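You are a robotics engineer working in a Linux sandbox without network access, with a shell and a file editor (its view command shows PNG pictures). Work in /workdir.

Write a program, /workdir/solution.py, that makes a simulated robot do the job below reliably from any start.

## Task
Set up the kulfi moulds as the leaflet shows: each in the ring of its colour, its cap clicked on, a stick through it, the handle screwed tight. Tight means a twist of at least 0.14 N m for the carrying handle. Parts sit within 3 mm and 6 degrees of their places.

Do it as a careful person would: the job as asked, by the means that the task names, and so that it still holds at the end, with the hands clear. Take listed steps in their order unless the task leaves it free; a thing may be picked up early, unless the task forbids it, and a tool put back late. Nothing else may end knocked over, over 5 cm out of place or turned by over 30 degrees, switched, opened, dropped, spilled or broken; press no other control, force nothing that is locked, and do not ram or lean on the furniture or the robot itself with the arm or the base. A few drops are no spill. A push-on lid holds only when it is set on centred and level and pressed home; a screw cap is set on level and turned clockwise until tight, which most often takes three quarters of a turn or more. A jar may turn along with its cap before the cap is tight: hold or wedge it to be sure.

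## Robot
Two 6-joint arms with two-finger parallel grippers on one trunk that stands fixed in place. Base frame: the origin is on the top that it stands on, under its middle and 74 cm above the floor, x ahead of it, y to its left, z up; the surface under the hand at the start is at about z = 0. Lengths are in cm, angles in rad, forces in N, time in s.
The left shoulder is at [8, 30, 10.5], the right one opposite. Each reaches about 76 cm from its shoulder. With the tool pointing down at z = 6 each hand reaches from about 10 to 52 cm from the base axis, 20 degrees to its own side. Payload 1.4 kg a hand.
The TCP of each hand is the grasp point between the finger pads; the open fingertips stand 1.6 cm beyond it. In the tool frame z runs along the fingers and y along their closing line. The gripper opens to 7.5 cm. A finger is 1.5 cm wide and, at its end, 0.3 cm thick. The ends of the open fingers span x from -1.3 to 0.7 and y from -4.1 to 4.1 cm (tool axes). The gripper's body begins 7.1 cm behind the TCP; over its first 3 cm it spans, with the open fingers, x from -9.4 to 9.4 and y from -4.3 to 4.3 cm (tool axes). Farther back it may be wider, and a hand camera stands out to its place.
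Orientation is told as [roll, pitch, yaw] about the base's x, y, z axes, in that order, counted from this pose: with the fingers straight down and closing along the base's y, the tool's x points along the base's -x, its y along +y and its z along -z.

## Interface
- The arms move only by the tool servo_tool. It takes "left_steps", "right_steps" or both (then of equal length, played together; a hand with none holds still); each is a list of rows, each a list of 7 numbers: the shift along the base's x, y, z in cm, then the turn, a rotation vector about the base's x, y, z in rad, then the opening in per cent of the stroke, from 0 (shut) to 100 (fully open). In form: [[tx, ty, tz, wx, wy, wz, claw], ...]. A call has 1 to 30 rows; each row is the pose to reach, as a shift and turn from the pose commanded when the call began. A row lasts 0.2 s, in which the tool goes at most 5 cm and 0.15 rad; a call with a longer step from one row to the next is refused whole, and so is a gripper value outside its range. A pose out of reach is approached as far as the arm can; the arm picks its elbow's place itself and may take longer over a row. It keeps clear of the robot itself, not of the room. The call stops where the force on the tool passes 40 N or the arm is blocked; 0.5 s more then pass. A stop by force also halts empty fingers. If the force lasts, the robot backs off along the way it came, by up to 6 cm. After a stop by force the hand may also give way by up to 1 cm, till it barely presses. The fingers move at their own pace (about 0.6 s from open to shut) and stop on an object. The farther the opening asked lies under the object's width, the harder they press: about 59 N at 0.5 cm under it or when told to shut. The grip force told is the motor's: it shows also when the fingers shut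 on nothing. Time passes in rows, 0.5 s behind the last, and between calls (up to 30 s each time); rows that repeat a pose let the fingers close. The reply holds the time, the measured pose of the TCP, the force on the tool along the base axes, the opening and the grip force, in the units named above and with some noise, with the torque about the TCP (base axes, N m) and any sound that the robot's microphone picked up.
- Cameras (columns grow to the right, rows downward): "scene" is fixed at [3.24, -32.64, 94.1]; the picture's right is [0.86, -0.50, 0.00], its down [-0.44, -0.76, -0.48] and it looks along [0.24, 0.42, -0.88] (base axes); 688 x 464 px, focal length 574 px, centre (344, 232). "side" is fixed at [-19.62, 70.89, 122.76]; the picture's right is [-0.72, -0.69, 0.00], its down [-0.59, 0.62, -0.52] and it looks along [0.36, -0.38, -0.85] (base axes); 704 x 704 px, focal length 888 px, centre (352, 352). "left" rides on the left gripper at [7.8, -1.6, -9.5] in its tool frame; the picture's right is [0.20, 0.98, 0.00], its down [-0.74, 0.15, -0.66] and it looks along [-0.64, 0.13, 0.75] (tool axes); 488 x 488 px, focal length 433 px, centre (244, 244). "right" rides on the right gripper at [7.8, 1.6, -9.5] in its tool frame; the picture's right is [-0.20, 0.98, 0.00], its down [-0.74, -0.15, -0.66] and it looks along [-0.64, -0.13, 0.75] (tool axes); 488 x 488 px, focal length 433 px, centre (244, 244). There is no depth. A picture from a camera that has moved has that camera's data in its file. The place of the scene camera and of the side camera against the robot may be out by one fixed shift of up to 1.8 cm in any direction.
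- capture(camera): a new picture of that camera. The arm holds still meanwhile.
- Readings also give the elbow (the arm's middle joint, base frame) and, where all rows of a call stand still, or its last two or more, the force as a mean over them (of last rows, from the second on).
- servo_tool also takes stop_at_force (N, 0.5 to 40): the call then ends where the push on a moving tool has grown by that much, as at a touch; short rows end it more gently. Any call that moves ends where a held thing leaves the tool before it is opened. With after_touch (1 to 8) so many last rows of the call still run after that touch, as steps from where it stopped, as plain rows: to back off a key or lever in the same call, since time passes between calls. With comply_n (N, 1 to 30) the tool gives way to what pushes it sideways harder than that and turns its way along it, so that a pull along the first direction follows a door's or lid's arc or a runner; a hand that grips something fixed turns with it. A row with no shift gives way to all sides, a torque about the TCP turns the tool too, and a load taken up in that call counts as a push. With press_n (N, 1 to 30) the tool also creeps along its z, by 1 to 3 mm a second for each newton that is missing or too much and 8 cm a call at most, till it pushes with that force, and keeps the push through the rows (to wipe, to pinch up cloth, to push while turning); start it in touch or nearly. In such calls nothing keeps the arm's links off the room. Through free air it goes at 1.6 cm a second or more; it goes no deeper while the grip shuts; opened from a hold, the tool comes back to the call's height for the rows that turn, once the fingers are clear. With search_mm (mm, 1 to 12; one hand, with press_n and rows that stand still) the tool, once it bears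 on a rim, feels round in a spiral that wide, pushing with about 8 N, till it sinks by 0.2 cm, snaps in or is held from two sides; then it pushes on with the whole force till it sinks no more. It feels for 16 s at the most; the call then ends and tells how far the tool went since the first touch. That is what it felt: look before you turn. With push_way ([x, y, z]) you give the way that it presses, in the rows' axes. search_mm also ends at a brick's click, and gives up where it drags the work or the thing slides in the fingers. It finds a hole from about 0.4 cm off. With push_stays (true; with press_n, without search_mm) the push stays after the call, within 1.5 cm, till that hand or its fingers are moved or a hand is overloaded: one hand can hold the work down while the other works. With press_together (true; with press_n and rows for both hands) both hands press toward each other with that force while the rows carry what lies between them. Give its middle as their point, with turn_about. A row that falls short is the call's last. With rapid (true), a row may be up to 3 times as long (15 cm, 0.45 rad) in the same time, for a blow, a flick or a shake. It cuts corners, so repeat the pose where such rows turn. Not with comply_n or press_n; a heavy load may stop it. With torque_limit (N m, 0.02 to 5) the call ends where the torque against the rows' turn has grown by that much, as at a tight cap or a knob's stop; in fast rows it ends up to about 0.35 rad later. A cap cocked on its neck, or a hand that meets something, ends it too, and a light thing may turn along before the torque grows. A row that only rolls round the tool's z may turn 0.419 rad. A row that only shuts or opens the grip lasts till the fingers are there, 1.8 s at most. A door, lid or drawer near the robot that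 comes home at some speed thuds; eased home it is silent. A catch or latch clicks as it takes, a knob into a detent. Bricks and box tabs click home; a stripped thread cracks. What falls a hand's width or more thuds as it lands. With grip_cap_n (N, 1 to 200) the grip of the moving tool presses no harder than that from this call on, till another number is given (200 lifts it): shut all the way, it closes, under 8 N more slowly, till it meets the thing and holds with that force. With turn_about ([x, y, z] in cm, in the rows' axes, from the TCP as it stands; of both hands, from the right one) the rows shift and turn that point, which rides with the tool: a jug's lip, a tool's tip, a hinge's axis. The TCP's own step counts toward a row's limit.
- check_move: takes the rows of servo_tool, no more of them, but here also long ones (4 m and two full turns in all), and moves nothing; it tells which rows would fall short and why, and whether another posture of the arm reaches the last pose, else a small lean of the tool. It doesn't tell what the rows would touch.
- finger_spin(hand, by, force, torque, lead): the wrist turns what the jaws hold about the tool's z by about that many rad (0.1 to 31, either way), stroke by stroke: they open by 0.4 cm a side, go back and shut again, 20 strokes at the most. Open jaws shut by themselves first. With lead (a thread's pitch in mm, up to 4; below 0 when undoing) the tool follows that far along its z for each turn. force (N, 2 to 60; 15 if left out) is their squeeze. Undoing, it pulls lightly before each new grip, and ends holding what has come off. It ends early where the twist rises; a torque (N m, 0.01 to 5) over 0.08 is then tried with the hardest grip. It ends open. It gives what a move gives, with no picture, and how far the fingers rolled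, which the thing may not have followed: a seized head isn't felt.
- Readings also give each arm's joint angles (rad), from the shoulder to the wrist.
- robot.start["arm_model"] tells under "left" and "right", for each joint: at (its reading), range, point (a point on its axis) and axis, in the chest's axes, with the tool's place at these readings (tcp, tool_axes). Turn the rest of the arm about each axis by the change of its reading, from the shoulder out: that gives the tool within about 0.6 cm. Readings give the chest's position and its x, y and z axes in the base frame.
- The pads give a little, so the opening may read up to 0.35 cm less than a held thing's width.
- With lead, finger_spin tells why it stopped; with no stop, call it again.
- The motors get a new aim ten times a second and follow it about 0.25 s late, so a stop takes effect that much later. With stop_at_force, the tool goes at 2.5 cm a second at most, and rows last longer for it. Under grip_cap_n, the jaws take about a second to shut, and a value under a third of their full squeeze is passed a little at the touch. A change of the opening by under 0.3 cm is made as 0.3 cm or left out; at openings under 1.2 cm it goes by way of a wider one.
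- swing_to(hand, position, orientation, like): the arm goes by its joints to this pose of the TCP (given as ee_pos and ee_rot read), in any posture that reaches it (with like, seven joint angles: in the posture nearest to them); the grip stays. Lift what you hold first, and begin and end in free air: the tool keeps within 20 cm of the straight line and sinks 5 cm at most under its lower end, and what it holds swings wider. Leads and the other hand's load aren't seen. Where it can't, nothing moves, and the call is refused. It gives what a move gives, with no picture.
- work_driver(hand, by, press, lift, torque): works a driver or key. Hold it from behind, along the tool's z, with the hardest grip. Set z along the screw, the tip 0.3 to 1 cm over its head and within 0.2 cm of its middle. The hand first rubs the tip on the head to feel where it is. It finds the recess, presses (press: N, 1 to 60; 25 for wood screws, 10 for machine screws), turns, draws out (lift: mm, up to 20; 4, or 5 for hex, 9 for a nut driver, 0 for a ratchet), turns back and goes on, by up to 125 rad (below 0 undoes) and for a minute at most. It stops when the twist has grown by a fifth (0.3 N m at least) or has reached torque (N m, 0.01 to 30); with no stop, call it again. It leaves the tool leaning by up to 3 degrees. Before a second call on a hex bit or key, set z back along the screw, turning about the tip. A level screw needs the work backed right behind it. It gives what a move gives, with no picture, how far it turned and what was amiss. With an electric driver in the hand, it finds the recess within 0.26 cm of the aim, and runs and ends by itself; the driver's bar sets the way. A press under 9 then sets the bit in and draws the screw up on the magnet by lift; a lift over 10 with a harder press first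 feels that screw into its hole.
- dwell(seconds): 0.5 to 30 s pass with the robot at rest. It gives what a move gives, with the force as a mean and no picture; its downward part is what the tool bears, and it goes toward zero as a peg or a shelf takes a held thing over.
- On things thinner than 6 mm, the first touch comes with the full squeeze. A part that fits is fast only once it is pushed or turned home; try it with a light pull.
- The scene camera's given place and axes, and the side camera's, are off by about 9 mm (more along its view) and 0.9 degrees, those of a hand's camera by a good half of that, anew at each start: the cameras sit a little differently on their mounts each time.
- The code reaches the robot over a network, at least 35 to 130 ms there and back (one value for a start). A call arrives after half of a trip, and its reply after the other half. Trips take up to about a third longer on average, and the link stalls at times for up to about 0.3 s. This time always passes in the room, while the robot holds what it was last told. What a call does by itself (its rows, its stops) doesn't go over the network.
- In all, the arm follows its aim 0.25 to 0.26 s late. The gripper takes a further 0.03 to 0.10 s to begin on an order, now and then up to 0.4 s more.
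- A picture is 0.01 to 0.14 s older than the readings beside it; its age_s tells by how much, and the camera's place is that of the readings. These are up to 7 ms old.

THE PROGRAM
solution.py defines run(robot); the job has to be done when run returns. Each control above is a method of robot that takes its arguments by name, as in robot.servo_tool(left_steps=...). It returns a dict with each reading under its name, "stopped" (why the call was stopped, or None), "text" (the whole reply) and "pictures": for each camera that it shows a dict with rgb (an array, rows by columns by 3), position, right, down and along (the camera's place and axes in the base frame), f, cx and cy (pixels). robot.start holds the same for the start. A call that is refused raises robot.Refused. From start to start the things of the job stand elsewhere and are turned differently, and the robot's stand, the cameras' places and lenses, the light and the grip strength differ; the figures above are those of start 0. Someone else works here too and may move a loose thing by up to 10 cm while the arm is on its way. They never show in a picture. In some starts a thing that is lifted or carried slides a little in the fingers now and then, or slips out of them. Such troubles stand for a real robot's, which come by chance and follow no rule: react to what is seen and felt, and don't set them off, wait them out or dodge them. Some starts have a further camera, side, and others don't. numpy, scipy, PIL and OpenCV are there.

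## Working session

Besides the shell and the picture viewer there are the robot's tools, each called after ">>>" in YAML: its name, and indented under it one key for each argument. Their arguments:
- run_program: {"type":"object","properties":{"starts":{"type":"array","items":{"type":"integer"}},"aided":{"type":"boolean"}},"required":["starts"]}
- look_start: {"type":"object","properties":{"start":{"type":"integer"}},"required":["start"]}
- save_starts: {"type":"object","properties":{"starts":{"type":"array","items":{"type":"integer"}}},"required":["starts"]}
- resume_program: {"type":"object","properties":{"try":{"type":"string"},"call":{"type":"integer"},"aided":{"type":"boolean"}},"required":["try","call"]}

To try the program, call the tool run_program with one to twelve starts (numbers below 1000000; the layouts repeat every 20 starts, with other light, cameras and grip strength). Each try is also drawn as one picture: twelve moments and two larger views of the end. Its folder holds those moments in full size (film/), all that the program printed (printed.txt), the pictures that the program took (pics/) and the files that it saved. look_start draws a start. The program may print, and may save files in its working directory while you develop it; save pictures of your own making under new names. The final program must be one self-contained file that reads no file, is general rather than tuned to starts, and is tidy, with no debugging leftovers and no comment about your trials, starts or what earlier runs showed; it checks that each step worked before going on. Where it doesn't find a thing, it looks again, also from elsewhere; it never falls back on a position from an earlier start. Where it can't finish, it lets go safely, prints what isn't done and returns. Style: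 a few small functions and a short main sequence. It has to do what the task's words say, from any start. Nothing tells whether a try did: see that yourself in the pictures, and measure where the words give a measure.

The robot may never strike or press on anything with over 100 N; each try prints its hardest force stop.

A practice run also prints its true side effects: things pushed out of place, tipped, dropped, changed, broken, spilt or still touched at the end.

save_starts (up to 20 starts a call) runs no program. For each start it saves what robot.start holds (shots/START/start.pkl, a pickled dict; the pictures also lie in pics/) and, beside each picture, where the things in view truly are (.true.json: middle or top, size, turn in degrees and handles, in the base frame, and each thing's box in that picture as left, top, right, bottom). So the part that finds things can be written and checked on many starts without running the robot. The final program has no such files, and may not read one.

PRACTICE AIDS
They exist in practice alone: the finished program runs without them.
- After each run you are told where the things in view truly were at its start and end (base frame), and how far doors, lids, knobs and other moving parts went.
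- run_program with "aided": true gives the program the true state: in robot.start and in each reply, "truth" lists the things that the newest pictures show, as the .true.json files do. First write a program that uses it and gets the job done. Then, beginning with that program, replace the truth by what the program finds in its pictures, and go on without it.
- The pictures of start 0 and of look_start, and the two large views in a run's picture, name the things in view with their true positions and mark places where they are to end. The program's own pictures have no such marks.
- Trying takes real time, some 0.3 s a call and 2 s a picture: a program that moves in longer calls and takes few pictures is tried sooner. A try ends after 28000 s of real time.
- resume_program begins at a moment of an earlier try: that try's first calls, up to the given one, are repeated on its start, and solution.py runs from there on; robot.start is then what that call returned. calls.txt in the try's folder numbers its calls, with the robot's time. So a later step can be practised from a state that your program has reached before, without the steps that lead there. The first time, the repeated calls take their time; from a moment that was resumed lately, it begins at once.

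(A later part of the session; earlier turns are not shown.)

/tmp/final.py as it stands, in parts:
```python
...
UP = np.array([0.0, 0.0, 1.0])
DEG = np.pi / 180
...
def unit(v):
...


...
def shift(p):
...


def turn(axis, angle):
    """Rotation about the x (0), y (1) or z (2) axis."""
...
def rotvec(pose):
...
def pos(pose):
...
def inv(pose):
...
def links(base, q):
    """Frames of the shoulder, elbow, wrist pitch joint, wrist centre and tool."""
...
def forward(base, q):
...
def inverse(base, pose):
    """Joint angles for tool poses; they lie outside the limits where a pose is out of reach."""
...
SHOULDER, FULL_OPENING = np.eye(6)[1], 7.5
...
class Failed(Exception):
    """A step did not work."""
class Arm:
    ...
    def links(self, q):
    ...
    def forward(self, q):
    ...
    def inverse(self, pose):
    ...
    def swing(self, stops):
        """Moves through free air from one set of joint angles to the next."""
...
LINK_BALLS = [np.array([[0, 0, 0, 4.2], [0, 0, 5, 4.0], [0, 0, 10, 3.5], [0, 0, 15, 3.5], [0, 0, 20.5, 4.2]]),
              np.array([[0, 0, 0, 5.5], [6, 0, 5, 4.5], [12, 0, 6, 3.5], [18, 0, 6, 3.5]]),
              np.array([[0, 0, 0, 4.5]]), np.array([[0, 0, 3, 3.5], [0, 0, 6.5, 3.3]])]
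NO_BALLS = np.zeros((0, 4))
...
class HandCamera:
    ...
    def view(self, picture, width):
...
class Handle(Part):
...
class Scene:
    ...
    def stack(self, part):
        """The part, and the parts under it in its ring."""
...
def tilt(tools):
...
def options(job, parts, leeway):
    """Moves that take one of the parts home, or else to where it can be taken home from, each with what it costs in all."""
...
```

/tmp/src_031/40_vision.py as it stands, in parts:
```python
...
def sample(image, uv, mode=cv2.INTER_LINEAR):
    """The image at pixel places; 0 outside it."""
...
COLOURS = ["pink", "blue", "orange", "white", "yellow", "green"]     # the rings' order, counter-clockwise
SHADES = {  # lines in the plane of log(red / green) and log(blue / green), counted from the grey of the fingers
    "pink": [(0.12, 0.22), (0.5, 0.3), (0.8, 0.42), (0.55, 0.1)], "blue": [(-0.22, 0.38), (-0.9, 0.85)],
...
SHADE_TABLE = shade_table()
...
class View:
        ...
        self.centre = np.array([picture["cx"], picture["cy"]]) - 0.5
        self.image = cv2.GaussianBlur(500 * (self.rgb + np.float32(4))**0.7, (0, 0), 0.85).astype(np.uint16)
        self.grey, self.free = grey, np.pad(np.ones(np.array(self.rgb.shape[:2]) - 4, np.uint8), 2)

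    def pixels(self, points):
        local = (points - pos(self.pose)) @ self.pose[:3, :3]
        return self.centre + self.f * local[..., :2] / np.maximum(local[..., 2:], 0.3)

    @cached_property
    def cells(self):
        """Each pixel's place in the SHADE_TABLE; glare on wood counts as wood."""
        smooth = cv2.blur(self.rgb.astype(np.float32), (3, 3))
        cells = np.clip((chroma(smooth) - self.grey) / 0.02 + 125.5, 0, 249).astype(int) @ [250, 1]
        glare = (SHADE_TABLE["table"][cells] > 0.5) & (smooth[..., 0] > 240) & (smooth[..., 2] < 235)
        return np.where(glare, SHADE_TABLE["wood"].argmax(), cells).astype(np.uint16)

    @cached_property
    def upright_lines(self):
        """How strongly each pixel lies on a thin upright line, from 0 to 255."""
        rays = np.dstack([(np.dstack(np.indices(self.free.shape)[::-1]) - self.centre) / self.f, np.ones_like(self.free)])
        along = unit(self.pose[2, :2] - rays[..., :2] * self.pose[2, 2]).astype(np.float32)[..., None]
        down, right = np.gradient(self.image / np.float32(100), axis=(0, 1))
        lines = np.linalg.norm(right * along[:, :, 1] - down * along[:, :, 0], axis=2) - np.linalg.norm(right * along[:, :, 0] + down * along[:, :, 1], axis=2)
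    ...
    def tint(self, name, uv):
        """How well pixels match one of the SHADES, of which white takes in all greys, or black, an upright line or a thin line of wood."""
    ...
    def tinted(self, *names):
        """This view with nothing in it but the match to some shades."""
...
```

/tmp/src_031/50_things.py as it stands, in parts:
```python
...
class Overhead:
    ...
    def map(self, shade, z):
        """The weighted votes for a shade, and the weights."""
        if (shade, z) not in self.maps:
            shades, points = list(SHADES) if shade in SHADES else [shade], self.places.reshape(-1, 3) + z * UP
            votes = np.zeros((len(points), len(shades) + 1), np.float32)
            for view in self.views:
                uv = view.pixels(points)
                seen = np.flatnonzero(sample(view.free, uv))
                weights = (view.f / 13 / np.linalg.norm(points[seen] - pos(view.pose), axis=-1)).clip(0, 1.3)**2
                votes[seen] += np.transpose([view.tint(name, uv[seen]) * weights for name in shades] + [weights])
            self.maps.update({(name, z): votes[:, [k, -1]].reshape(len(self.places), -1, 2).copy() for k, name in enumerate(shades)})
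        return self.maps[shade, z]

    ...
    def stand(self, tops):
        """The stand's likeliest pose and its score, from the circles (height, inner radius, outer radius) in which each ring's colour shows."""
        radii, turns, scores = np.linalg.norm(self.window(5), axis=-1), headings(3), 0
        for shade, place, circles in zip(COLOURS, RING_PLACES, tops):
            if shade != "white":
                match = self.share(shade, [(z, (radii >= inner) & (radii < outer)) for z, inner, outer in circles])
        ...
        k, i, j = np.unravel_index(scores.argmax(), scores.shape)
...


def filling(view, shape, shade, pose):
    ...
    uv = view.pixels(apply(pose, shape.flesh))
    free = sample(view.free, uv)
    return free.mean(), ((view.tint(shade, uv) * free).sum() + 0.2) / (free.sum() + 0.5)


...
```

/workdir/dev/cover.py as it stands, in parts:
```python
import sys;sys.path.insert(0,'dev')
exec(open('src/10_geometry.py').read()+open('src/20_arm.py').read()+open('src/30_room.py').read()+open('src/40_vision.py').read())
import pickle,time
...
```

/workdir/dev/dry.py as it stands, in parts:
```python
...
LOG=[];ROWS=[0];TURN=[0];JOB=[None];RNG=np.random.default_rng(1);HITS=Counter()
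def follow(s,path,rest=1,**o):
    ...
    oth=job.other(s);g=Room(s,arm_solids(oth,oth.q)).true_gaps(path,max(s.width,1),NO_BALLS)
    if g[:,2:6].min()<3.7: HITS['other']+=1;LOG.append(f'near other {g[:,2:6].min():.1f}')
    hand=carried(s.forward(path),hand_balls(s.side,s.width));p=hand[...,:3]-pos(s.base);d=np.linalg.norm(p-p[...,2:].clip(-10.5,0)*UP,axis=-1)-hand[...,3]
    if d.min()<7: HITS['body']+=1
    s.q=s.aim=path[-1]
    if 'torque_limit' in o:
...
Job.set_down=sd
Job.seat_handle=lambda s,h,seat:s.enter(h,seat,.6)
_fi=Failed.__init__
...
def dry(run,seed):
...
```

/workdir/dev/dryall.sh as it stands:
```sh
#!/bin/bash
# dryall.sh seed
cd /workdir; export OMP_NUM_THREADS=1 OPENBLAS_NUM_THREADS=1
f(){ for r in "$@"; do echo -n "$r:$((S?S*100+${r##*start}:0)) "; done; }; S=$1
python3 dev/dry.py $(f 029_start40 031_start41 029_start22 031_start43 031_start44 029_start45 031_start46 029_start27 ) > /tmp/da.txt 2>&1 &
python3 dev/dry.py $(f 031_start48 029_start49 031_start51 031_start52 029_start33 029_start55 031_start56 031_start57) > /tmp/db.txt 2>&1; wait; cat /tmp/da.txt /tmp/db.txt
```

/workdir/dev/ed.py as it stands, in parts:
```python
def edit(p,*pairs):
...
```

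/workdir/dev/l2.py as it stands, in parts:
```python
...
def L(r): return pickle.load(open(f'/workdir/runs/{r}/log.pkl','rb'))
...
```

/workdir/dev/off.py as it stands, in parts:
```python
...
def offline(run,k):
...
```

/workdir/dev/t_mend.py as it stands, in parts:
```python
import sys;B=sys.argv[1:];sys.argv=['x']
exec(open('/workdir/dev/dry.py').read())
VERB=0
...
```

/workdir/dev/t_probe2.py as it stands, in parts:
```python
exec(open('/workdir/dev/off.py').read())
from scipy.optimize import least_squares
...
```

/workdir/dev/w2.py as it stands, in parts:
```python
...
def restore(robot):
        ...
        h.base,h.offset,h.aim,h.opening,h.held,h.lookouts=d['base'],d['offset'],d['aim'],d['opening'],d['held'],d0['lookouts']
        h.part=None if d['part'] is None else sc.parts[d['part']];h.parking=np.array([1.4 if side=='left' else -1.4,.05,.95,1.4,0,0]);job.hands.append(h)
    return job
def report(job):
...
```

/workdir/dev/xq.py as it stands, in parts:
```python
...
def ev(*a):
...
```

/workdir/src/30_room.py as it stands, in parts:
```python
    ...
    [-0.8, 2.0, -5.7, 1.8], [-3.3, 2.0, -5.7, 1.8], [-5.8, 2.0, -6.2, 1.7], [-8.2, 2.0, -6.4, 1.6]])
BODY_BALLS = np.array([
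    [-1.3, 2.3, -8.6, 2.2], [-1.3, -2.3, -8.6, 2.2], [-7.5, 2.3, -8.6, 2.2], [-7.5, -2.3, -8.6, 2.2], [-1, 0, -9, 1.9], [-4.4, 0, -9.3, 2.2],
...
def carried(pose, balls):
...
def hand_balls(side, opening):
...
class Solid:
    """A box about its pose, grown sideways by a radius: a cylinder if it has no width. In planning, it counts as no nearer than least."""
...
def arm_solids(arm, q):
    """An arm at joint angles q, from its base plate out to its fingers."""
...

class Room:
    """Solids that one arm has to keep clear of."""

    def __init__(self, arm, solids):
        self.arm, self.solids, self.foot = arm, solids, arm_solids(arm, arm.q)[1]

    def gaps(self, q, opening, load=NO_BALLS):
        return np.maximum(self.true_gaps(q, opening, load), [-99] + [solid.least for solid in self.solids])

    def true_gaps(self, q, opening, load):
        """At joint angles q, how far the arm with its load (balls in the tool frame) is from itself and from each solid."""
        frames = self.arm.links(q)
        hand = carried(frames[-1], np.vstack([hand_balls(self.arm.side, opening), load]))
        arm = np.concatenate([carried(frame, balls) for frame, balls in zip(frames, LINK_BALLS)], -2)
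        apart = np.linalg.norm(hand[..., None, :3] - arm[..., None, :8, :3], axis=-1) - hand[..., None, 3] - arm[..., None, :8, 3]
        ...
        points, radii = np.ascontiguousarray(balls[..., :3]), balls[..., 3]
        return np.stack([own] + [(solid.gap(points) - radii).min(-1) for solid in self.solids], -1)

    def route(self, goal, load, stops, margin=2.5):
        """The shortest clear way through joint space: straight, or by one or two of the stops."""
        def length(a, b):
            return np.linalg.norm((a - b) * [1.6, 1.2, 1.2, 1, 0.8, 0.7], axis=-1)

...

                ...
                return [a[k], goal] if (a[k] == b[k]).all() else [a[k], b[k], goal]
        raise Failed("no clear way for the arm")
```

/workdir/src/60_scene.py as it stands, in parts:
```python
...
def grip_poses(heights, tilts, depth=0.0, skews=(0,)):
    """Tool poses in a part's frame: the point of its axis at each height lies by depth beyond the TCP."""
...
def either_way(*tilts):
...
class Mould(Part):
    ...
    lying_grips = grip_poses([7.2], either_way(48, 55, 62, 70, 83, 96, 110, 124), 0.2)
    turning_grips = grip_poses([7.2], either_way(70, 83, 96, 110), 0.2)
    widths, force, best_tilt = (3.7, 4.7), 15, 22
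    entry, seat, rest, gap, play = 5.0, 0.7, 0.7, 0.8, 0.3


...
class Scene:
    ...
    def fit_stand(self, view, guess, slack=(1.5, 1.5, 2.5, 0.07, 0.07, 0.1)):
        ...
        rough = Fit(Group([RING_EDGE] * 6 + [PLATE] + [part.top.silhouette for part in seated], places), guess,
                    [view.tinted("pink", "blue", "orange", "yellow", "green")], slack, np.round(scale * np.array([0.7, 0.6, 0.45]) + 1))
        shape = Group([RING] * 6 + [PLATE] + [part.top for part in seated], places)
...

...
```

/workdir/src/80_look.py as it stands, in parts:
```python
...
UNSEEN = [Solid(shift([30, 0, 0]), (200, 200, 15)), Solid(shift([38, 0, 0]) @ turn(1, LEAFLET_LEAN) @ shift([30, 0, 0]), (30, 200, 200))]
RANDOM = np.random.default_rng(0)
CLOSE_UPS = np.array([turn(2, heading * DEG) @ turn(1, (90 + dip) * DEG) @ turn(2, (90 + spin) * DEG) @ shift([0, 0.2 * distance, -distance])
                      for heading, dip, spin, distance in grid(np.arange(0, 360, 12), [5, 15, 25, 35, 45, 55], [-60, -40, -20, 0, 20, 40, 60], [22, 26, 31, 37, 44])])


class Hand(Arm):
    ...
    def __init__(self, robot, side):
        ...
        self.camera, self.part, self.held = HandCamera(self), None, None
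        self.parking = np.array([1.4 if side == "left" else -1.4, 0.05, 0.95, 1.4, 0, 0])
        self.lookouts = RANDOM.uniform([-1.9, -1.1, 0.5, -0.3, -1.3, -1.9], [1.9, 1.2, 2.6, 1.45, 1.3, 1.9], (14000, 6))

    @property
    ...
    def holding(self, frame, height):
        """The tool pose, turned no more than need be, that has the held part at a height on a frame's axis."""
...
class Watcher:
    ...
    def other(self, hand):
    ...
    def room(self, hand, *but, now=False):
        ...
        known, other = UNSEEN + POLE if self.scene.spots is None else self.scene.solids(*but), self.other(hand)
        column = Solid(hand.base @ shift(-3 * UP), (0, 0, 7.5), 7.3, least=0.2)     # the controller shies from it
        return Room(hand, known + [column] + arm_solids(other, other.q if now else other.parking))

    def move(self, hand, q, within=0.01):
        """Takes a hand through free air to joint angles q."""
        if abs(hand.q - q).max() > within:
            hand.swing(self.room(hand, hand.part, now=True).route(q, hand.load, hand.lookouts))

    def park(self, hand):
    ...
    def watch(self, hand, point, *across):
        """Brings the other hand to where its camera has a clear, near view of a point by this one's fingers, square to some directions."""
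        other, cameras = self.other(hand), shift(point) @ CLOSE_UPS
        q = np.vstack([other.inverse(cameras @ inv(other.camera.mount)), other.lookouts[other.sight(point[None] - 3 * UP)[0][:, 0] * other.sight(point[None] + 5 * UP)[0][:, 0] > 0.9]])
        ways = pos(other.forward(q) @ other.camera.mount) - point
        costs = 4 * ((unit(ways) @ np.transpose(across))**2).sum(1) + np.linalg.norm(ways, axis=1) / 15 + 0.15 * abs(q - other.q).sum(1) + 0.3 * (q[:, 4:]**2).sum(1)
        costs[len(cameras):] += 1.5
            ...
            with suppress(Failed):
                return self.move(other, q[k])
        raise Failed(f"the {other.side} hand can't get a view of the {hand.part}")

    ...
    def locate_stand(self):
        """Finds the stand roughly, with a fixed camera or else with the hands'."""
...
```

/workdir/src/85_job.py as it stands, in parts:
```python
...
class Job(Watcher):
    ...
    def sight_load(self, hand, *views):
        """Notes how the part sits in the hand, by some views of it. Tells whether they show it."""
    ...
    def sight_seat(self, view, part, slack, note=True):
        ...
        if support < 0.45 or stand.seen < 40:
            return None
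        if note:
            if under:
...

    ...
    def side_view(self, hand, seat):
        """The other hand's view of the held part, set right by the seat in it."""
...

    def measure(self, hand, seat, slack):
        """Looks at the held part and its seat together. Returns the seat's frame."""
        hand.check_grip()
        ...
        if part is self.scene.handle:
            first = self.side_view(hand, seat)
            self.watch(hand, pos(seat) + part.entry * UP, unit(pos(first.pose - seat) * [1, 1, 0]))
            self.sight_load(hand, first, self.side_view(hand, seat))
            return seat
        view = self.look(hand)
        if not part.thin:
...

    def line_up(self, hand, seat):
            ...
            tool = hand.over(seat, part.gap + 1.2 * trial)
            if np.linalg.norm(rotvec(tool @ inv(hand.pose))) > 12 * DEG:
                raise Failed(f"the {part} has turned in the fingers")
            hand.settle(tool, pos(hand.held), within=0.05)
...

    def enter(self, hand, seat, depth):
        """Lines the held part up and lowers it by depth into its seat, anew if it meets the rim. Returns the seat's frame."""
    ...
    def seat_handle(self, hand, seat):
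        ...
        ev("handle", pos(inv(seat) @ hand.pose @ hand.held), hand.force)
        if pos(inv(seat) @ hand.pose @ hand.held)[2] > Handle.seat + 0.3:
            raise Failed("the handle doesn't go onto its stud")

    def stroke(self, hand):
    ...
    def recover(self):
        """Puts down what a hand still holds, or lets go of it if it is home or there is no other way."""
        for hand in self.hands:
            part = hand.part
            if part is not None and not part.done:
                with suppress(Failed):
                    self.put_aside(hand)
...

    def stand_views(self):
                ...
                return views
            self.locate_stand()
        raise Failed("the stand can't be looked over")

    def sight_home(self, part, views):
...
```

```bash
cd /workdir && cp -r src /tmp/src032 && python3 - <<'E'
exec(open('dev/ed.py').read())
edit('src/30_room.py',
('''class Room:
    """Solids that one arm has to keep clear of."""

    def __init__(self, arm, solids):
        self.arm, self.solids, self.foot = arm, solids, arm_solids(arm, arm.q)[1]
''','''def body_gap(balls):
    """How far balls are from the arms' bases, as wide as the controller takes those to be."""
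    x, y, z = balls[..., 0] - 6.25, abs(abs(balls[..., 1]) - 30), balls[..., 2]
    plate, column = np.sqrt(x**2 + (y - 7.5).clip(0)**2 + (z - 3.2)**2) - 4.9, np.sqrt(x**2 + y**2 + (z - 10.6).clip(0)**2) - 6.3
    return (np.minimum(plate, column) - balls[..., 3]).min(-1)


class Room:
    """Solids that one arm has to keep clear of."""

    def __init__(self, arm, solids):
        self.arm, self.solids, self.foot = arm, solids, arm_solids(arm, arm.q)[1]
'''),
('''        return np.maximum(self.true_gaps(q, opening, load), [-99] + [solid.least for solid in self.solids])
''','''        return np.maximum(self.true_gaps(q, opening, load), [-99, -99] + [solid.least for solid in self.solids])
'''),
('''        """At joint angles q, how far the arm with its load (balls in the tool frame) is from itself and from each solid."""
        frames = self.arm.links(q)
        hand = carried(frames[-1], np.vstack([hand_balls(self.arm.side, opening), load]))
''','''        """At joint angles q, how far the arm with its load (balls in the tool frame) is from itself, from barred postures and from each solid.

        Barred are the postures that the controller refuses, and those with the wrist over the base's axis, where it may swing round.
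        """
        frames, bare = self.arm.links(q), hand_balls(self.arm.side, opening)
        hand = carried(frames[-1], np.vstack([bare, load]))
        reach = (pos(frames[3] - self.arm.base) * turn(2, q[..., 0])[..., :3, 0]).sum(-1)
        barred = np.minimum(body_gap(carried(forward(self.arm.nominal, q), bare)), reach - 4)
'''),
('''np.stack([own] + [''','''np.stack([own, np.minimum(barred, 8 * barred)] + ['''),
('''    def route(self, goal, load, stops, margin=2.5):
        """The shortest clear way through joint space: straight, or by one or two of the stops."""
''','''    def route(self, goal, load, stops, margin):
        """The shortest way through joint space that is clear by a margin: straight, or by one or two of the stops. None if there is none."""
'''),
('''        raise Failed("no clear way for the arm")
''','''        return None
'''))
edit('src/80_look.py',
('''RANDOM = np.random.default_rng(0)
''','''RANDOM = np.random.default_rng(0)
POSTURES = RANDOM.uniform([-1.9, -1.1, 0.5, -0.3, -1.3, -1.9], [1.9, 1.2, 2.6, 1.45, 1.3, 1.9], (10, 1400, 6))
PARKINGS = np.array([[1.4, 0.05, 0.95, 1.4, 0, 0], [1.4, -0.4, 1.3, 1.4, 0, 0]])     # of the left arm: wide, and drawn in
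ELBOW_ROOM = 76     # how far the arms may go to the left of the stand
'''),
('''        self.parking = np.array([1.4 if side == "left" else -1.4, 0.05, 0.95, 1.4, 0, 0])
        self.lookouts = RANDOM.uniform([-1.9, -1.1, 0.5, -0.3, -1.3, -1.9], [1.9, 1.2, 2.6, 1.45, 1.3, 1.9], (14000, 6))
''','''        self.parking, self.lookouts = PARKINGS[0] * [-1, 1, 1, 1, 1, 1], None
'''),
('''        for hand in self.hands:
            hand.lookouts = np.vstack([q[self.room(hand).gaps(q, FULL_OPENING).min(-1) > 3.5] for q in np.split(hand.lookouts, 10)])

''','''        self.bound(58)

    def bound(self, y):
        """Keeps the arms to the right of y, where there may be a wall, and picks their postures for parking and looking to suit."""
        self.wall = Solid(shift([30, y + 10, 0]), (200, 10, 200))
        self.hands[0].parking = PARKINGS[int(y < 72)]
        for hand in self.hands:
            hand.lookouts = np.vstack([q[self.room(hand).gaps(q, FULL_OPENING).min(-1) > 3.5] for q in POSTURES])

'''),
('''        column = Solid(hand.base @ shift(-3 * UP), (0, 0, 7.5), 7.3, least=0.2)     # the controller shies from it
        return Room(hand, known + [column] + arm_solids(other, other.q if now else other.parking))

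    def move(self, hand, q, within=0.01):
        """Takes a hand through free air to joint angles q."""
        if abs(hand.q - q).max() > within:
            hand.swing(self.room(hand, hand.part, now=True).route(q, hand.load, hand.lookouts))
''','''        return Room(hand, known + [self.wall] + arm_solids(other, other.q if now else other.parking))

    def move(self, hand, q, within=0.01, margins=(2.5, 1.3)):
        """Takes a hand through free air to joint angles q, by the widest of the margins that leaves a way."""
        if abs(hand.q - q).max() > within:
            room = self.room(hand, hand.part, now=True)
            for stops in filter(None, (room.route(q, hand.load, hand.lookouts, margin) for margin in margins)):
                return hand.swing(stops)
            raise Failed("no clear way for the arm")
'''),
('''        costs = 4 * ((unit(ways) @ np.transpose(across))**2).sum(1) + np.linalg.norm(ways, axis=1) / 15 +''','''        askew = (unit(ways) @ np.transpose(across))**2
        costs = (4 * askew + 12 * askew**4).sum(1) + np.linalg.norm(ways, axis=1) / 15 +'''),
('''        other, cameras = self.other(hand), shift(point) @ CLOSE_UPS
''','''        other, cameras = self.other(hand), shift(point) @ CLOSE_UPS
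        other.opening = FULL_OPENING
'''),
('''                return self.move(other, q[k])
''','''                return self.move(other, q[k], margins=[2.5])
'''),
('''        self.locate_stand()
        first, second''','''        self.locate_stand()
        self.bound(pos(self.scene.stand)[1] + ELBOW_ROOM)
        first, second'''))
edit('src/85_job.py',
('''    def measure(self, hand, seat, slack):
''','''    def sight_handle(self, hand, seat):
        """Notes how the handle sits in the hand, which hides it from its own camera, by two views from the other. Tells whether they show it."""
        point, first = pos(seat) + Handle.entry * UP, self.side_view(hand, seat)
        self.watch(hand, point, unit(pos(first.pose) - point))
        return self.sight_load(hand, first, self.side_view(hand, seat))

    def measure(self, hand, seat, slack):
'''),
('''            first = self.side_view(hand, seat)
            self.watch(hand, pos(seat) + part.entry * UP, unit(pos(first.pose - seat) * [1, 1, 0]))
            self.sight_load(hand, first, self.side_view(hand, seat))
            return seat
''','''            self.sight_handle(hand, seat)
            return seat
'''),
('''            if np.linalg.norm(rotvec(tool @ inv(hand.pose))) > 12 * DEG:
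''','''            if np.linalg.norm(rotvec(np.array([tool, hand.holding(seat, 0)]) @ inv(hand.pose)), axis=1).min() > 12 * DEG:
'''),
('''        if pos(inv(seat) @ hand.pose @ hand.held)[2] > Handle.seat + 0.3:
            raise Failed("the handle doesn't go onto its stud")
''','''        sunk = pos(inv(seat) @ hand.pose @ hand.held)[2] < Handle.seat + 0.3
        if not (sunk and self.sight_handle(hand, seat) and np.hypot(*pos(inv(seat) @ hand.pose @ hand.held)[:2]) < 0.9):
            raise Failed("the handle doesn't go onto its stud")
        ev("handle seen", pos(inv(seat) @ hand.pose @ hand.held), (inv(seat) @ hand.pose @ hand.held)[:3, 2])
'''))
edit('dev/w2.py',("""h.parking=np.array([1.4 if side=='left' else -1.4,.05,.95,1.4,0,0]);job.hands.append(h)
""","""h.parking=PARKINGS[0]*[-1,1,1,1,1,1];job.hands.append(h)
    y=pos(S[0]['stand'])[1]+ELBOW_ROOM;job.wall=Solid(shift([30,y+10,0]),(200,10,200));job.hands[0].parking=PARKINGS[int(y<72)]
"""))
edit('dev/off.py',("""h.parking=np.array([1.4 if side=='left' else -1.4,.05,.95,1.4,0,0]);job.hands.append(h)
""","""h.parking=PARKINGS[0]*[-1,1,1,1,1,1];job.hands.append(h)
    y=pos(S[0]['stand'])[1]+ELBOW_ROOM;job.wall=Solid(shift([30,y+10,0]),(200,10,200));job.hands[0].parking=PARKINGS[int(y<72)]
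"""))
E
cat dev/l2.py; cat dev/xq.py | head -80; sed -n 1,30p dev/t_probe2.py
```

```text
exec(open('/workdir/dev/lib.py').read())
import os
def L(r): return pickle.load(open(f'/workdir/runs/{r}/log.pkl','rb'))
def getview(r,kv,lg=None):
    lg=lg or L(r);p=lg['pics'][kv['n']]
    pic=dict(p['pic']);pic['rgb']=np.array(Image.open(picfile(r,lg,kv['n'])).convert('RGB'))
    v=View(pic,kv['pose'],kv['grey']);v.free=np.unpackbits(kv['free'])[:v.free.size].reshape(v.free.shape).copy();v.cam=p['cam'];v.n=kv['n'];return v
def picfile(r,lg,n):
    f=[x for x in sorted(glob.glob(f'/workdir/runs/{r}/pics/*.png'),key=lambda x:int(x.split('/')[-1].split('_')[0])) if not x.split('/')[-1].startswith('000_')]
    return f[n if lg['pics'][0]['call']<10 else n-len(lg['pics'])]
def fakejob(st,lg0=None):
    pass


# ---------------------------------------------------------------- development harness
import pickle,time,os,traceback,io,sys,types
np.set_printoptions(precision=2,suppress=True,linewidth=200)
PICS=[];CALLS=[];MARKS=[];VIEWS={};TRUTH={};EVENTS=[]
def ev(*a):
    t=' '.join(str(x) for x in a);EVENTS.append(f"c{len(CALLS)+C0[0]} p{len(PICS)-1} t{NOW[0]:.0f} {t}")
NOW=[0];C0=[0];T0=[0];FAILS=[0];BUDGET=[2650,40]
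class Proxy:
    def __init__(s,r): s._r=r;s.start=r.start;s.Refused=r.Refused;s.last=r.start;s.truth(r.start)
    def truth(s,o):
        for t in o.get('truth') or []:
            if 'stick' not in t['name']: TRUTH[t['name']]=dict(t,at=len(PICS))
        if o.get('truth'): TRUTH['sticks']=[t for t in o['truth'] if 'stick' in t['name']]
    def __getattr__(s,n):
        if n.startswith('__'): raise AttributeError(n)
        def f(**k):
            if NOW[0]-T0[0]>BUDGET[0] or FAILS[0]>BUDGET[1]: raise KeyboardInterrupt('dev budget')
            o=getattr(s._r,n)(**k);CALLS.append((n,k,{a:b for a,b in o.items() if a!='pictures'}));NOW[0]=o.get('time_s',NOW[0])
            if n=='capture':
                p=o['pictures'][k['camera']];p['n']=len(PICS);s.truth(o)
                PICS.append(dict(cam=k['camera'],pic={a:b for a,b in p.items() if a!='rgb'},read={a:b for a,b in s.last.items() if a not in('pictures','truth','text','arm_model')},truth=o.get('truth'),call=len(CALLS)+C0[0]))
            else:
                s.last=o
                extra=[l for l in o['text'].split('\n') if l and not l.startswith(('left_','right_','chest','time_s','left joints','right joints'))]
                if extra or o['stopped']: ev('##',o['stopped'],extra)
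            return o
        return f
def keepview(v):
    n=v.picture.get('n')
    return None if n is None else dict(n=n,pose=v.pose.copy(),grey=v.grey,free=np.packbits(v.free>.5))
_fit=Fit.__init__
def _logfit(s,shape,guess,views,*a,**k):
    _fit(s,shape,guess,views,*a,**k)
    if len(views)==1 and views[0].image.shape[2]==3 and 'n' in views[0].picture:
        v=views[0];name=[n for n,x in globals().items() if x is shape]
        MARKS.append(dict(view=keepview(v),shape=name[0] if name else '?',guess=guess,pose=s.pose,support=s.support,seen=s.seen,uv=v.pixels(apply(s.pose,shape.outline(pos(inv(s.pose)@v.pose))[0])).astype(np.float32)))
Fit.__init__=_logfit
def dumpstate(job):
    sc=job.scene;so=lambda L:[(x.pose,x.half,x.radius,x.least) for x in L]
    return dict(stand=sc.stand,boards=so(sc.boards),leaflet=so(sc.leaflet),holder=so(sc.holder),clutter=so(sc.clutter),spots=sc.spots,parts=[dict(vars(p)) for p in sc.parts],corr=dict(job.corrections),
        hands=[dict(base=h.base,offset=h.offset,q=h.q,aim=h.aim,opening=h.opening,width=h.width,held=h.held,part=None if h.part is None else sc.parts.index(h.part),mount=h.camera.mount,told=h.camera.told,grey=h.camera.grey,lookouts=h.lookouts if not STATES else None) for h in job.hands],time=NOW[0],call=len(CALLS)+C0[0],npic=len(PICS))
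STATES=[]
def checkpoint(job): STATES.append(dumpstate(job))
def save(): pickle.dump(STATES,open('states.pkl','wb'));pickle.dump(dict(pics=PICS,calls=CALLS,marks=MARKS,states=STATES,views=VIEWS),open('log.pkl','wb'));open('events.txt','w').write('\n'.join(EVENTS)+'\n')
def truename(p): return p.shade+{'Mould':' kulfi mould','Cap':' mould cap'}.get(type(p).__name__,'?')
def err(p):
    t=TRUTH.get(truename(p))
    if p.pose is None: return 'NONE'
    return '' if not t else f"e{(p.middle-t['centre']).round(2)} {np.arccos(min(1,p.pose[2,2]))/DEG:.0f}/{t['tilt']:.0f}"
def run(robot):
    robot=Proxy(robot);T0[0]=robot.start['time_s'];t0=time.process_time()
    try: work(robot)
    except BaseException: ev(traceback.format_exc());print(traceback.format_exc()[-(500 if 'dev budget' not in traceback.format_exc() else 30):])
    finally: ev('cpu',round(time.process_time()-t0),'MB',__import__('resource').getrusage(0).ru_maxrss//1024);save()
exec(open('/workdir/dev/off.py').read())
from scipy.optimize import least_squares
B,FREE=pickle.load(open('/tmp/B.pkl','rb'))
def rel(L_):
    out=[]
    for k,op,P in L_:
        if k=='pole': continue
        P=P.copy();P[:3,3]-=[6,30 if k=='own' else -30,0];out.append(P)
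    return np.array(out)
P=rel(B);F=rel(FREE);ops=np.array([b[1] for b in B if b[0]!='pole']);kinds=np.array([b[0] for b in B if b[0]!='pole'])
def model(x,P):
    b=x[:12].reshape(3,4);body=np.vstack([b*[1,1,1,1],b*[1,-1,1,1]]);h=x[12:].reshape(-1,4)
    c=apply(P,h[:,:3]);g=np.linalg.norm(c[:,:,None]-body[:,:3],axis=-1)-h[:,3,None]-body[:,3]
    return g.reshape(len(P),-1)
rng=np.random.default_rng(0);best=None
x0=np.array([0,6,0,6, 2,0,3,7, 0,0,9,5,  0,0,-1,4, -4,0,-6,5, -4.4,0,-11,5, 8,-1.6,-10,4.])
for t in range(14):
    s=x0+rng.normal(0,1,len(x0))*(t>0)
    r=least_squares(lambda x:np.r_[model(x,P).min(1),model(x,F).min(1).clip(None,0),0.02*(x-x0)],s,loss='soft_l1',f_scale=.2,max_nfev=80)
    if best is None or r.cost<best.cost: best=r;print(t,r.cost,np.percentile(model(r.x,P).min(1),[1,5,25,50,75,95,99]))
x=best.x;print(x.reshape(-1,4));g=model(x,P);print(np.bincount(g.argmin(1),minlength=24).reshape(4,6))
e=g.min(1)
for op in(100,40):print(op,np.percentile(e[ops==op],[1,5,25,50,75,95,99]))
for i in np.argsort(-abs(e))[:14]: print(kinds[i],ops[i],round(e[i],2),pos(P[i]),P[i,:3,2],P[i,:3,0])
Pp=np.array([b[2] for b in B if b[0]=='pole']);h=x[12:].reshape(-1,4);c=apply(Pp,h[:,:3])
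print('pole: to bases',np.percentile(model(x,shift([-6,-30,0])@Pp).min(1),[5,25,50,75]))
g=np.min([s.gap(carried(Pp,hand_balls('left',7.5))[...,:3])-hand_balls('left',7.5)[:,3] for s in POLE],(0,2));print('pole gaps',np.percentile(g,[2,10,25,50,75,90,98]))
g2=np.min([s.gap(c)-h[:,3] for s in POLE],(0,2));print('pole gaps ctrl',np.percentile(g2,[2,10,25,50,75,90,98]))
np.save('/tmp/x.npy',x)
```

```bash
cd /workdir && python3 - <<'E'
exec(open('dev/ed.py').read())
edit('src/80_look.py',('PARKINGS[0] * [-1, 1, 1, 1, 1, 1], None','PARKINGS[0] * [1 if side == "left" else -1, 1, 1, 1, 1, 1], None'))
edit('dev/dry.py',('g[:,2:6].min()<3.7','g[:,3:7].min()<3.7'),('g[:,2:6].min():.1f','g[:,3:7].min():.1f'),
("""    hand=carried(s.forward(path),hand_balls(s.side,s.width));p=hand[...,:3]-pos(s.base);d=np.linalg.norm(p-p[...,2:].clip(-10.5,0)*UP,axis=-1)-hand[...,3]
    if d.min()<7: HITS['body']+=1
""","""    if g[:,1].min()<-1.5: HITS['body']+=1;LOG.append(f'barred {g[:,1].min()/8:.1f} '+'/'.join(f.name for f in traceback.extract_stack()[-4:-1]))
"""),("Job.seat_handle=lambda s,h,seat:s.enter(h,seat,.6)","Job.seat_handle=lambda s,h,seat:(s.enter(h,seat,.6),s.sight_handle(h,seat))"))
E
cat > dev/t_77.py <<'E'
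exec(open('/workdir/dev/off.py').read())
job=offline('032_start77',10);sc=job.scene
for p in sc.parts:
    if not p.done and p.pose is not None and isinstance(p,Mould): print(p,p.middle,p.pose[:3,2],len(p.failed_tools))
p=sc.moulds[5];p.failed_tools=()
for lw in(0,.3,.6,1):
    for c,m in sorted(options(job,[p],lw),key=lambda o:o[0])[:2]:
        if c<np.inf: print(lw,round(c,1),round(m.cost,1),m.hand.side,m.goal is not None and pos(m.goal),pos(m.tool),tilt(m.tool),m.hand.inverse(m.tool),job.room(m.hand).gaps(m.hand.inverse(m.tool),7.5)[:2])
for k,q in enumerate(PARKINGS):
    h=job.hands[0];fr=h.links(q);b=np.vstack([carried(fr[-1],hand_balls('left',7.5))]+[carried(f,x) for f,x in zip(fr,LINK_BALLS)]);print(k,(b[:,1]+b[:,3]).max(),job.room(h).true_gaps(q,7.5,NO_BALLS)[:2])
# all refusals seen in runs
for run in sorted(os.listdir('runs')):
    if run.startswith(('032','031')):
        try: lg=L(run)
        except Exception: continue
        out=[];free=[]
        for n,k,o in lg['calls']:
            if n!='servo_tool': continue
            side='left' if 'left_steps' in k else 'right'
            pose=shift(o[side+'_ee_pos']);pose[:3,:3]=Rotation.from_euler('xyz',o[side+'_ee_rot']).as_matrix();pose=pose@turn(1,np.pi)
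            g=float(body_gap(carried(pose,hand_balls(side,o[side+'_grip_width']))))
            (out if "robot's body" in o['text'] else free).append(round(g,1))
        print(run,out,'free',sorted(free)[:5])
E
python3 dev/t_77.py
```

```text
green mould [13.08 42.7   1.51] [-0.98  0.15  0.14] 5
0 67.21846 [ 8.92 21.62]
1 54.879074 [8.92 8.63]
031_start41 [] free [2.4, 2.5, 3.0, 3.1, 3.1]
031_start43 [] free [0.5, 0.6, 0.6, 0.6, 1.1]
031_start44 [] free [2.8, 2.9, 2.9, 3.0, 3.0]
031_start46 [] free [2.2, 2.2, 2.4, 2.4, 3.3]
031_start48 [-1.1] free [-0.7, 0.2, 0.6, 1.2, 1.7]
031_start51 [] free [1.1, 1.1, 1.4, 1.4, 1.4]
031_start52 [] free [0.2, 0.2, 1.8, 2.2, 2.2]
031_start56 [] free [-0.4, -0.3, -0.3, 0.2, 0.2]
031_start57 [-0.6, -0.6, -0.5, -0.5] free [-0.1, -0.1, 0.0, 0.4, 0.6]
031_start58 [] free [10.5, 10.6, 11.0, 11.5, 14.0]
032_start50 [] free [0.3, 0.4, 0.5, 0.5, 0.9]
032_start54 [0.1, 0.1] free [-0.9, -0.8, -0.8, -0.8, -0.8]
032_start59 [] free [-0.2, -0.1, -0.0, 0.4, 0.6]
032_start62 [0.4, 0.4, 0.4, 0.4, 0.4] free [0.3, 0.3, 0.3, 0.3, 0.3]
032_start63 [] free [0.2, 0.3, 0.4, 0.7, 0.8]
032_start66 [] free [1.0, 1.3, 1.3, 1.3, 1.6]
032_start67 [0.4] free [0.2, 0.2, 1.1, 1.4, 1.5]
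032_start72 [] free [-0.1, -0.1, 0.2, 0.2, 1.3]
032_start75 [-0.6, -0.7, 0.4, 0.4, -1.2, -1.0] free [-1.0, -0.8, -0.8, -0.2, 0.1]
032_start77 [-0.8, -0.4, -0.4, -0.4, -0.1, -0.2, -0.7, -0.7, -0.7, -0.6, -0.6, -0.6, -0.6, -0.6, -0.7, -0.7, -0.7, -0.7, -0.7, -0.4, -0.4, -0.4, -0.1, -0.2] free [-0.9, -0.7, -0.5, -0.5, -0.4]
032_start78 [] free [-2.4, -2.4, -2.2, -2.2, -1.8]
```

```bash
cd /workdir && python3 - <<'E'
exec(open('dev/ed.py').read())
edit('src/50_things.py',('' ,'')) 
edit('src/60_scene.py',('turning_grips = grip_poses([7.2], either_way(70, 83, 96, 110), 0.2)','turning_grips = grip_poses([7.2, 4.6], either_way(70, 83, 96, 110), 0.2)'),
('widths, force, best_tilt = (3.7, 4.7), 15, 22','widths, force, best_tilt = (3.2, 4.7), 15, 22'))
edit('src/30_room.py',('np.minimum(barred, 8 * barred)','np.minimum(barred, 3 * barred)'))
edit('dev/dry.py',("g[:,1].min()<-1.5","g[:,1].min()<-1"),("g[:,1].min()/8","g[:,1].min()/3"))
E
sed -i '/^# all refusals/,$d' dev/t_77.py; python3 dev/t_77.py
cat > dev/t_78.py <<'E'
exec(open('/workdir/dev/off.py').read())
for run in ('032_start78','032_start54','032_start75','032_start62','032_start67','032_start77'):
    lg=L(run);seen=set()
    for c,(n,k,o) in enumerate(lg['calls']):
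        if n!='servo_tool': continue
        side='left' if 'left_steps' in k else 'right'
        pose=shift(o[side+'_ee_pos']);pose[:3,:3]=Rotation.from_euler('xyz',o[side+'_ee_rot']).as_matrix();pose=pose@turn(1,np.pi)
        hb=hand_balls(side,o[side+'_grip_width']);b=carried(pose,hb);g=body_gap(b[:,None]);j=g.argmin();ref="robot's body" in o['text']
        if (g[j]<-.6 or ref) and (j,ref,c//30) not in seen: seen.add((j,ref,c//30));print(run[-2:],c,ref,round(float(g[j]),1),hb[j],b[j,:3],o[side+'_grip_width'])
E
python3 dev/t_78.py
```

```text
green mould [13.08 42.7   1.51] [-0.98  0.15  0.14] 5
0 10.6 7.0 left [ 6.4  59.34  1.13] [12.69 42.76  1.74] 1.0076088790060473 [ 0.82 -0.34  2.53  0.96  0.01  1.01] [1.56 0.24]
0 10.6 6.0 left [ 2.   63.74  1.13] [12.69 42.76  1.74] 1.0076088790060473 [ 0.82 -0.34  2.53  0.96  0.01  1.01] [1.56 0.24]
0.3 10.6 7.0 left [ 6.4  59.34  1.13] [12.69 42.76  1.74] 1.0076088790060473 [ 0.82 -0.34  2.53  0.96  0.01  1.01] [1.56 0.24]
0.3 10.6 6.0 left [ 2.   63.74  1.13] [12.69 42.76  1.74] 1.0076088790060473 [ 0.82 -0.34  2.53  0.96  0.01  1.01] [1.56 0.24]
0.6 10.6 7.0 left [ 6.4  59.34  1.13] [12.69 42.76  1.74] 1.0076088790060473 [ 0.82 -0.34  2.53  0.96  0.01  1.01] [1.56 0.24]
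0.6 10.6 6.0 left [ 2.   63.74  1.13] [12.69 42.76  1.74] 1.0076088790060473 [ 0.82 -0.34  2.53  0.96  0.01  1.01] [1.56 0.24]
1 10.6 7.0 left [ 6.4  59.34  1.13] [12.69 42.76  1.74] 1.0076088790060473 [ 0.82 -0.34  2.53  0.96  0.01  1.01] [1.56 0.24]
1 10.6 6.0 left [ 2.   63.74  1.13] [12.69 42.76  1.74] 1.0076088790060473 [ 0.82 -0.34  2.53  0.96  0.01  1.01] [1.56 0.24]
0 67.21846 [ 8.92 21.62]
1 54.879074 [8.92 8.63]
78 964 False -2.4 [  8.4   1.7 -10.3   2.1] [ 7.98 24.9  13.17] 0.48
78 990 False -2.2 [  8.4   1.7 -10.3   2.1] [ 8.46 24.86 13.2 ] 0.48
54 391 True 0.1 [-8.2  -5.49 -6.4   1.6 ] [  6.86 -22.77  14.02] 6.98
54 480 False -0.8 [-8.2   5.49 -6.4   1.6 ] [ 10.15 -24.1   10.84] 6.98
75 407 True -0.6 [-3.3  5.5 -5.7  1.8] [  7.56 -22.83  12.21] 7.0
75 411 True 0.4 [-0.8 -5.5 -5.7  1.8] [  7.08 -21.92  13.11] 7.0
75 448 True -1.2 [-8.2  5.5 -6.4  1.6] [ 10.06 -25.13  13.07] 7.0
75 450 False -1.0 [-8.2  5.5 -6.4  1.6] [ 10.63 -24.8   11.98] 7.0
62 380 True 0.4 [-2.4  -3.94 -1.3   0.6 ] [  7.87 -17.24   5.35] 6.97
67 483 True 0.4 [-2.4  -3.98 -1.3   0.6 ] [  9.4  -18.75   6.54] 7.05
77 227 False -0.7 [-2.4   4.18 -1.3   0.6 ] [ 7.14 39.66  7.36] 7.46
77 229 True -0.8 [-2.4   4.18 -1.3   0.6 ] [ 7.28 39.68  7.28] 7.46
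77 240 True -0.4 [ 0.2  -4.03  0.1   0.45] [ 9.35 41.07  4.72] 7.46
77 244 True -0.1 [-1.2   4.03  0.1   0.5 ] [ 9.01 40.16  6.79] 7.46
77 249 True -0.7 [-2.4   4.18 -1.3   0.6 ] [ 7.   40.14  7.15] 7.46
77 255 False -0.9 [ 0.35 -3.88  1.3   0.35] [ 9.56 40.15  4.22] 7.46
77 271 True -0.4 [-1.2   4.03  0.1   0.5 ] [ 8.94 39.88  6.68] 7.46
77 281 True -0.4 [ 0.2  -4.03  0.1   0.45] [ 9.57 40.95  4.57] 7.46
```

```bash
cd /workdir && python3 - <<'E'
exec(open('dev/ed.py').read())
edit('src/30_room.py',('carried(forward(self.arm.nominal, q), bare))','carried(forward(self.arm.nominal, q), bare[:-3]))'),
('''BODY_BALLS = np.array([''','''BODY_BALLS = np.array([     # the last three are the camera'''))
E
(W=300 dev/dryall.sh 0 > /tmp/dry0.txt 2>&1 &) ; python3 dev/t_or.py 032_start67; cat dev/t_survey.py
```

```text
[array([ 0.06, -0.11], dtype=float32), array([ 0.03, -0.09], dtype=float32)]
[16.25 -0.52  1.98]
2 [255. 203. 149.] [ 0.16 -0.18] {'white': 0.07, 'wood': 0.93}
4 [255. 252. 222.] [-0.05 -0.01] {'white': 0.51, 'wood': 0.34, 'table': 0.15}
25 [255. 255. 232.] [-0.06  0.02] {'white': 0.56, 'wood': 0.33, 'table': 0.11}
26 [254. 166.  84.] [ 0.35 -0.51] {'orange': 0.11, 'wood': 0.89}
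27 [253. 175. 107.] [ 0.3  -0.35] {'orange': 0.08, 'wood': 0.92}
import sys;A=sys.argv[1:];sys.argv=['x']
exec(open('/workdir/dev/t_stick.py').read())
def tname(p): return p.shade+{'Mould':' kulfi mould','Cap':' mould cap'}.get(type(p).__name__,'?')
for run in A:
    if not os.path.exists(f'/workdir/runs/{run}/log.pkl'): continue
    lg=L(run)
    if 'survey' not in lg['views']: continue
    job=offline(run,0);sc=job.scene;T={}
    nmax=max(kv['n'] for kv in lg['views']['survey'])
    for p in lg['pics'][:nmax+1]:
        for t in p['truth'] or []: T[t['name']]=t
    views=[getview(run,kv,lg) for kv in lg['views']['survey']];o=job.overhead(views)
    parts=sc.moulds+sc.caps+[sc.handle]
    for p in parts: p.pose=None
    out=[];t0=time.time()
    for part in sorted(parts,key=lambda p:p.shade=='white'):
        t=([v for k,v in T.items() if ('handle' in k if part is sc.handle else k.startswith(part.shade) and ('cap' in k)==isinstance(part,Cap))]+[None])[0]
        fit=sc.search(part,o,8 if part.shade=='white' else 4)
        e=np.linalg.norm((placed(part,fit.pose).middle-t['centre'])[:2]) if fit and t else -1
        s=f"{str(part)[:9]} {fit.merit if fit else 0:.2f} e{e:.1f}"
        if part.shade=='white':
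            pts=o.places+1.5*UP
            part.pose=fit.pose if fit and e<1.5 else None
            if part.pose is not None:
                ghost=copy.copy(part);sc.parts.append(ghost);part.pose=None;f2=sc.search(part,o,8);sc.parts.pop();part.pose=ghost.pose
                s+=f" next {f2.merit if f2 else 0:.2f}"+(f" {placed(part,f2.pose).middle[:2].round()}" if f2 and f2.merit>.36 else '')
            out.append(s)
        else:
            part.pose=fit.pose if fit and fit.merit>.58 else None
            if not fit or fit.merit<.6 or e>1: out.append(s)
    print(run,' | '.join(out),round(time.time()-t0),flush=True)
```

View /workdir/v/m.png

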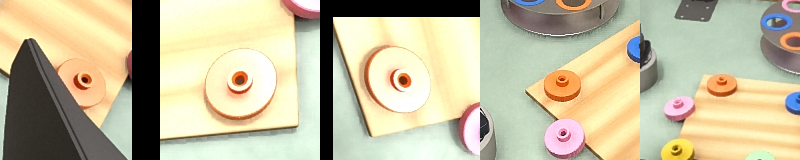

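```bash
cd /workdir && python3 - <<'E'
exec(open('dev/ed.py').read())
edit('src/40_vision.py',
('''        """Each pixel's place in the SHADE_TABLE; glare on wood counts as wood."""
        smooth = cv2.blur(self.rgb.astype(np.float32), (3, 3))
''','''        """Each pixel's place in the SHADE_TABLE. A strong red that is cut off counts as stronger still, and glare on wood as wood."""
        smooth = cv2.blur(self.rgb.astype(np.float32), (3, 3))
        smooth[..., 0] += (smooth[..., 0] > 249) * (2.5 * (195 - smooth[..., 1])).clip(0, 60)
'''),
('''    @cached_property
    def upright_lines(self):''','''    @cached_property
    def undazzled(self):
        """1 where glare hasn't washed out the colour, else 0."""
        return (self.rgb < [246, 246, 190]).any(-1).astype(np.uint8)

    @cached_property
    def upright_lines(self):'''),
('''SHADES = {''','''HUES = [colour for colour in COLOURS if colour != "white"]
SHADES = {'''))
edit('src/50_things.py',
('''            votes = np.zeros((len(points), len(shades) + 1), np.float32)
''','''            votes = np.zeros((len(shades), len(points), 2), np.float32)
'''),
('''                votes[seen] += np.transpose([view.tint(name, uv[seen]) * weights for name in shades] + [weights])
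            self.maps.update({(name, z): votes[:, [k, -1]].reshape(len(self.places), -1, 2).copy() for k, name in enumerate(shades)})
''','''                undazzled = weights * sample(view.undazzled, uv[seen])
                for name, tally in zip(shades, votes):
                    weight = undazzled if name in HUES else weights
                    tally[seen] += np.c_[view.tint(name, uv[seen]) * weight, weight]
            self.maps.update({(name, z): tally.reshape(len(self.places), -1, 2) for name, tally in zip(shades, votes)})
'''),
('''    free = sample(view.free, uv)
    return free.mean()''','''    free = sample(view.free, uv) * (sample(view.undazzled, uv) if shade in HUES else 1)
    return free.mean()'''),
('if shade != "white":','if shade in HUES:'))
edit('src/60_scene.py',('view.tinted("pink", "blue", "orange", "yellow", "green")','view.tinted(*HUES)'))
E
python3 dev/t_survey.py 032_start67; cat /tmp/dry0.txt /tmp/da.txt /tmp/db.txt
```

```text
032_start67 orange ca 0.51 e-1.0 | yellow ca 0.59 e-1.0 | white mou 0.69 e-1.0 next 0.39 [46. 10.] | white cap 0.61 e-1.0 next 0.21 | handle 0.53 e-1.0 next 0.48 [41. 31.] 13
029_start40 0 [33. 21.] OK 23 mv 1131 s cpu 32 {'other': 4} near other 3.6; near other 3.5; near other 3.4
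031_start41 0 [ 33. -19.] OK 21 mv 1085 s cpu 26 {} F:no clear way for the arm<measure/sight_handle/watch>
031_start48 0 [33. 21.] OK 21 mv 1041 s cpu 24 {'other': 1} near other 3.5
029_start49 0 [28. 21.] OK 21 mv 1076 s cpu 22 {} F:no clear way for the arm<carry_out/bring_home/watch>
```

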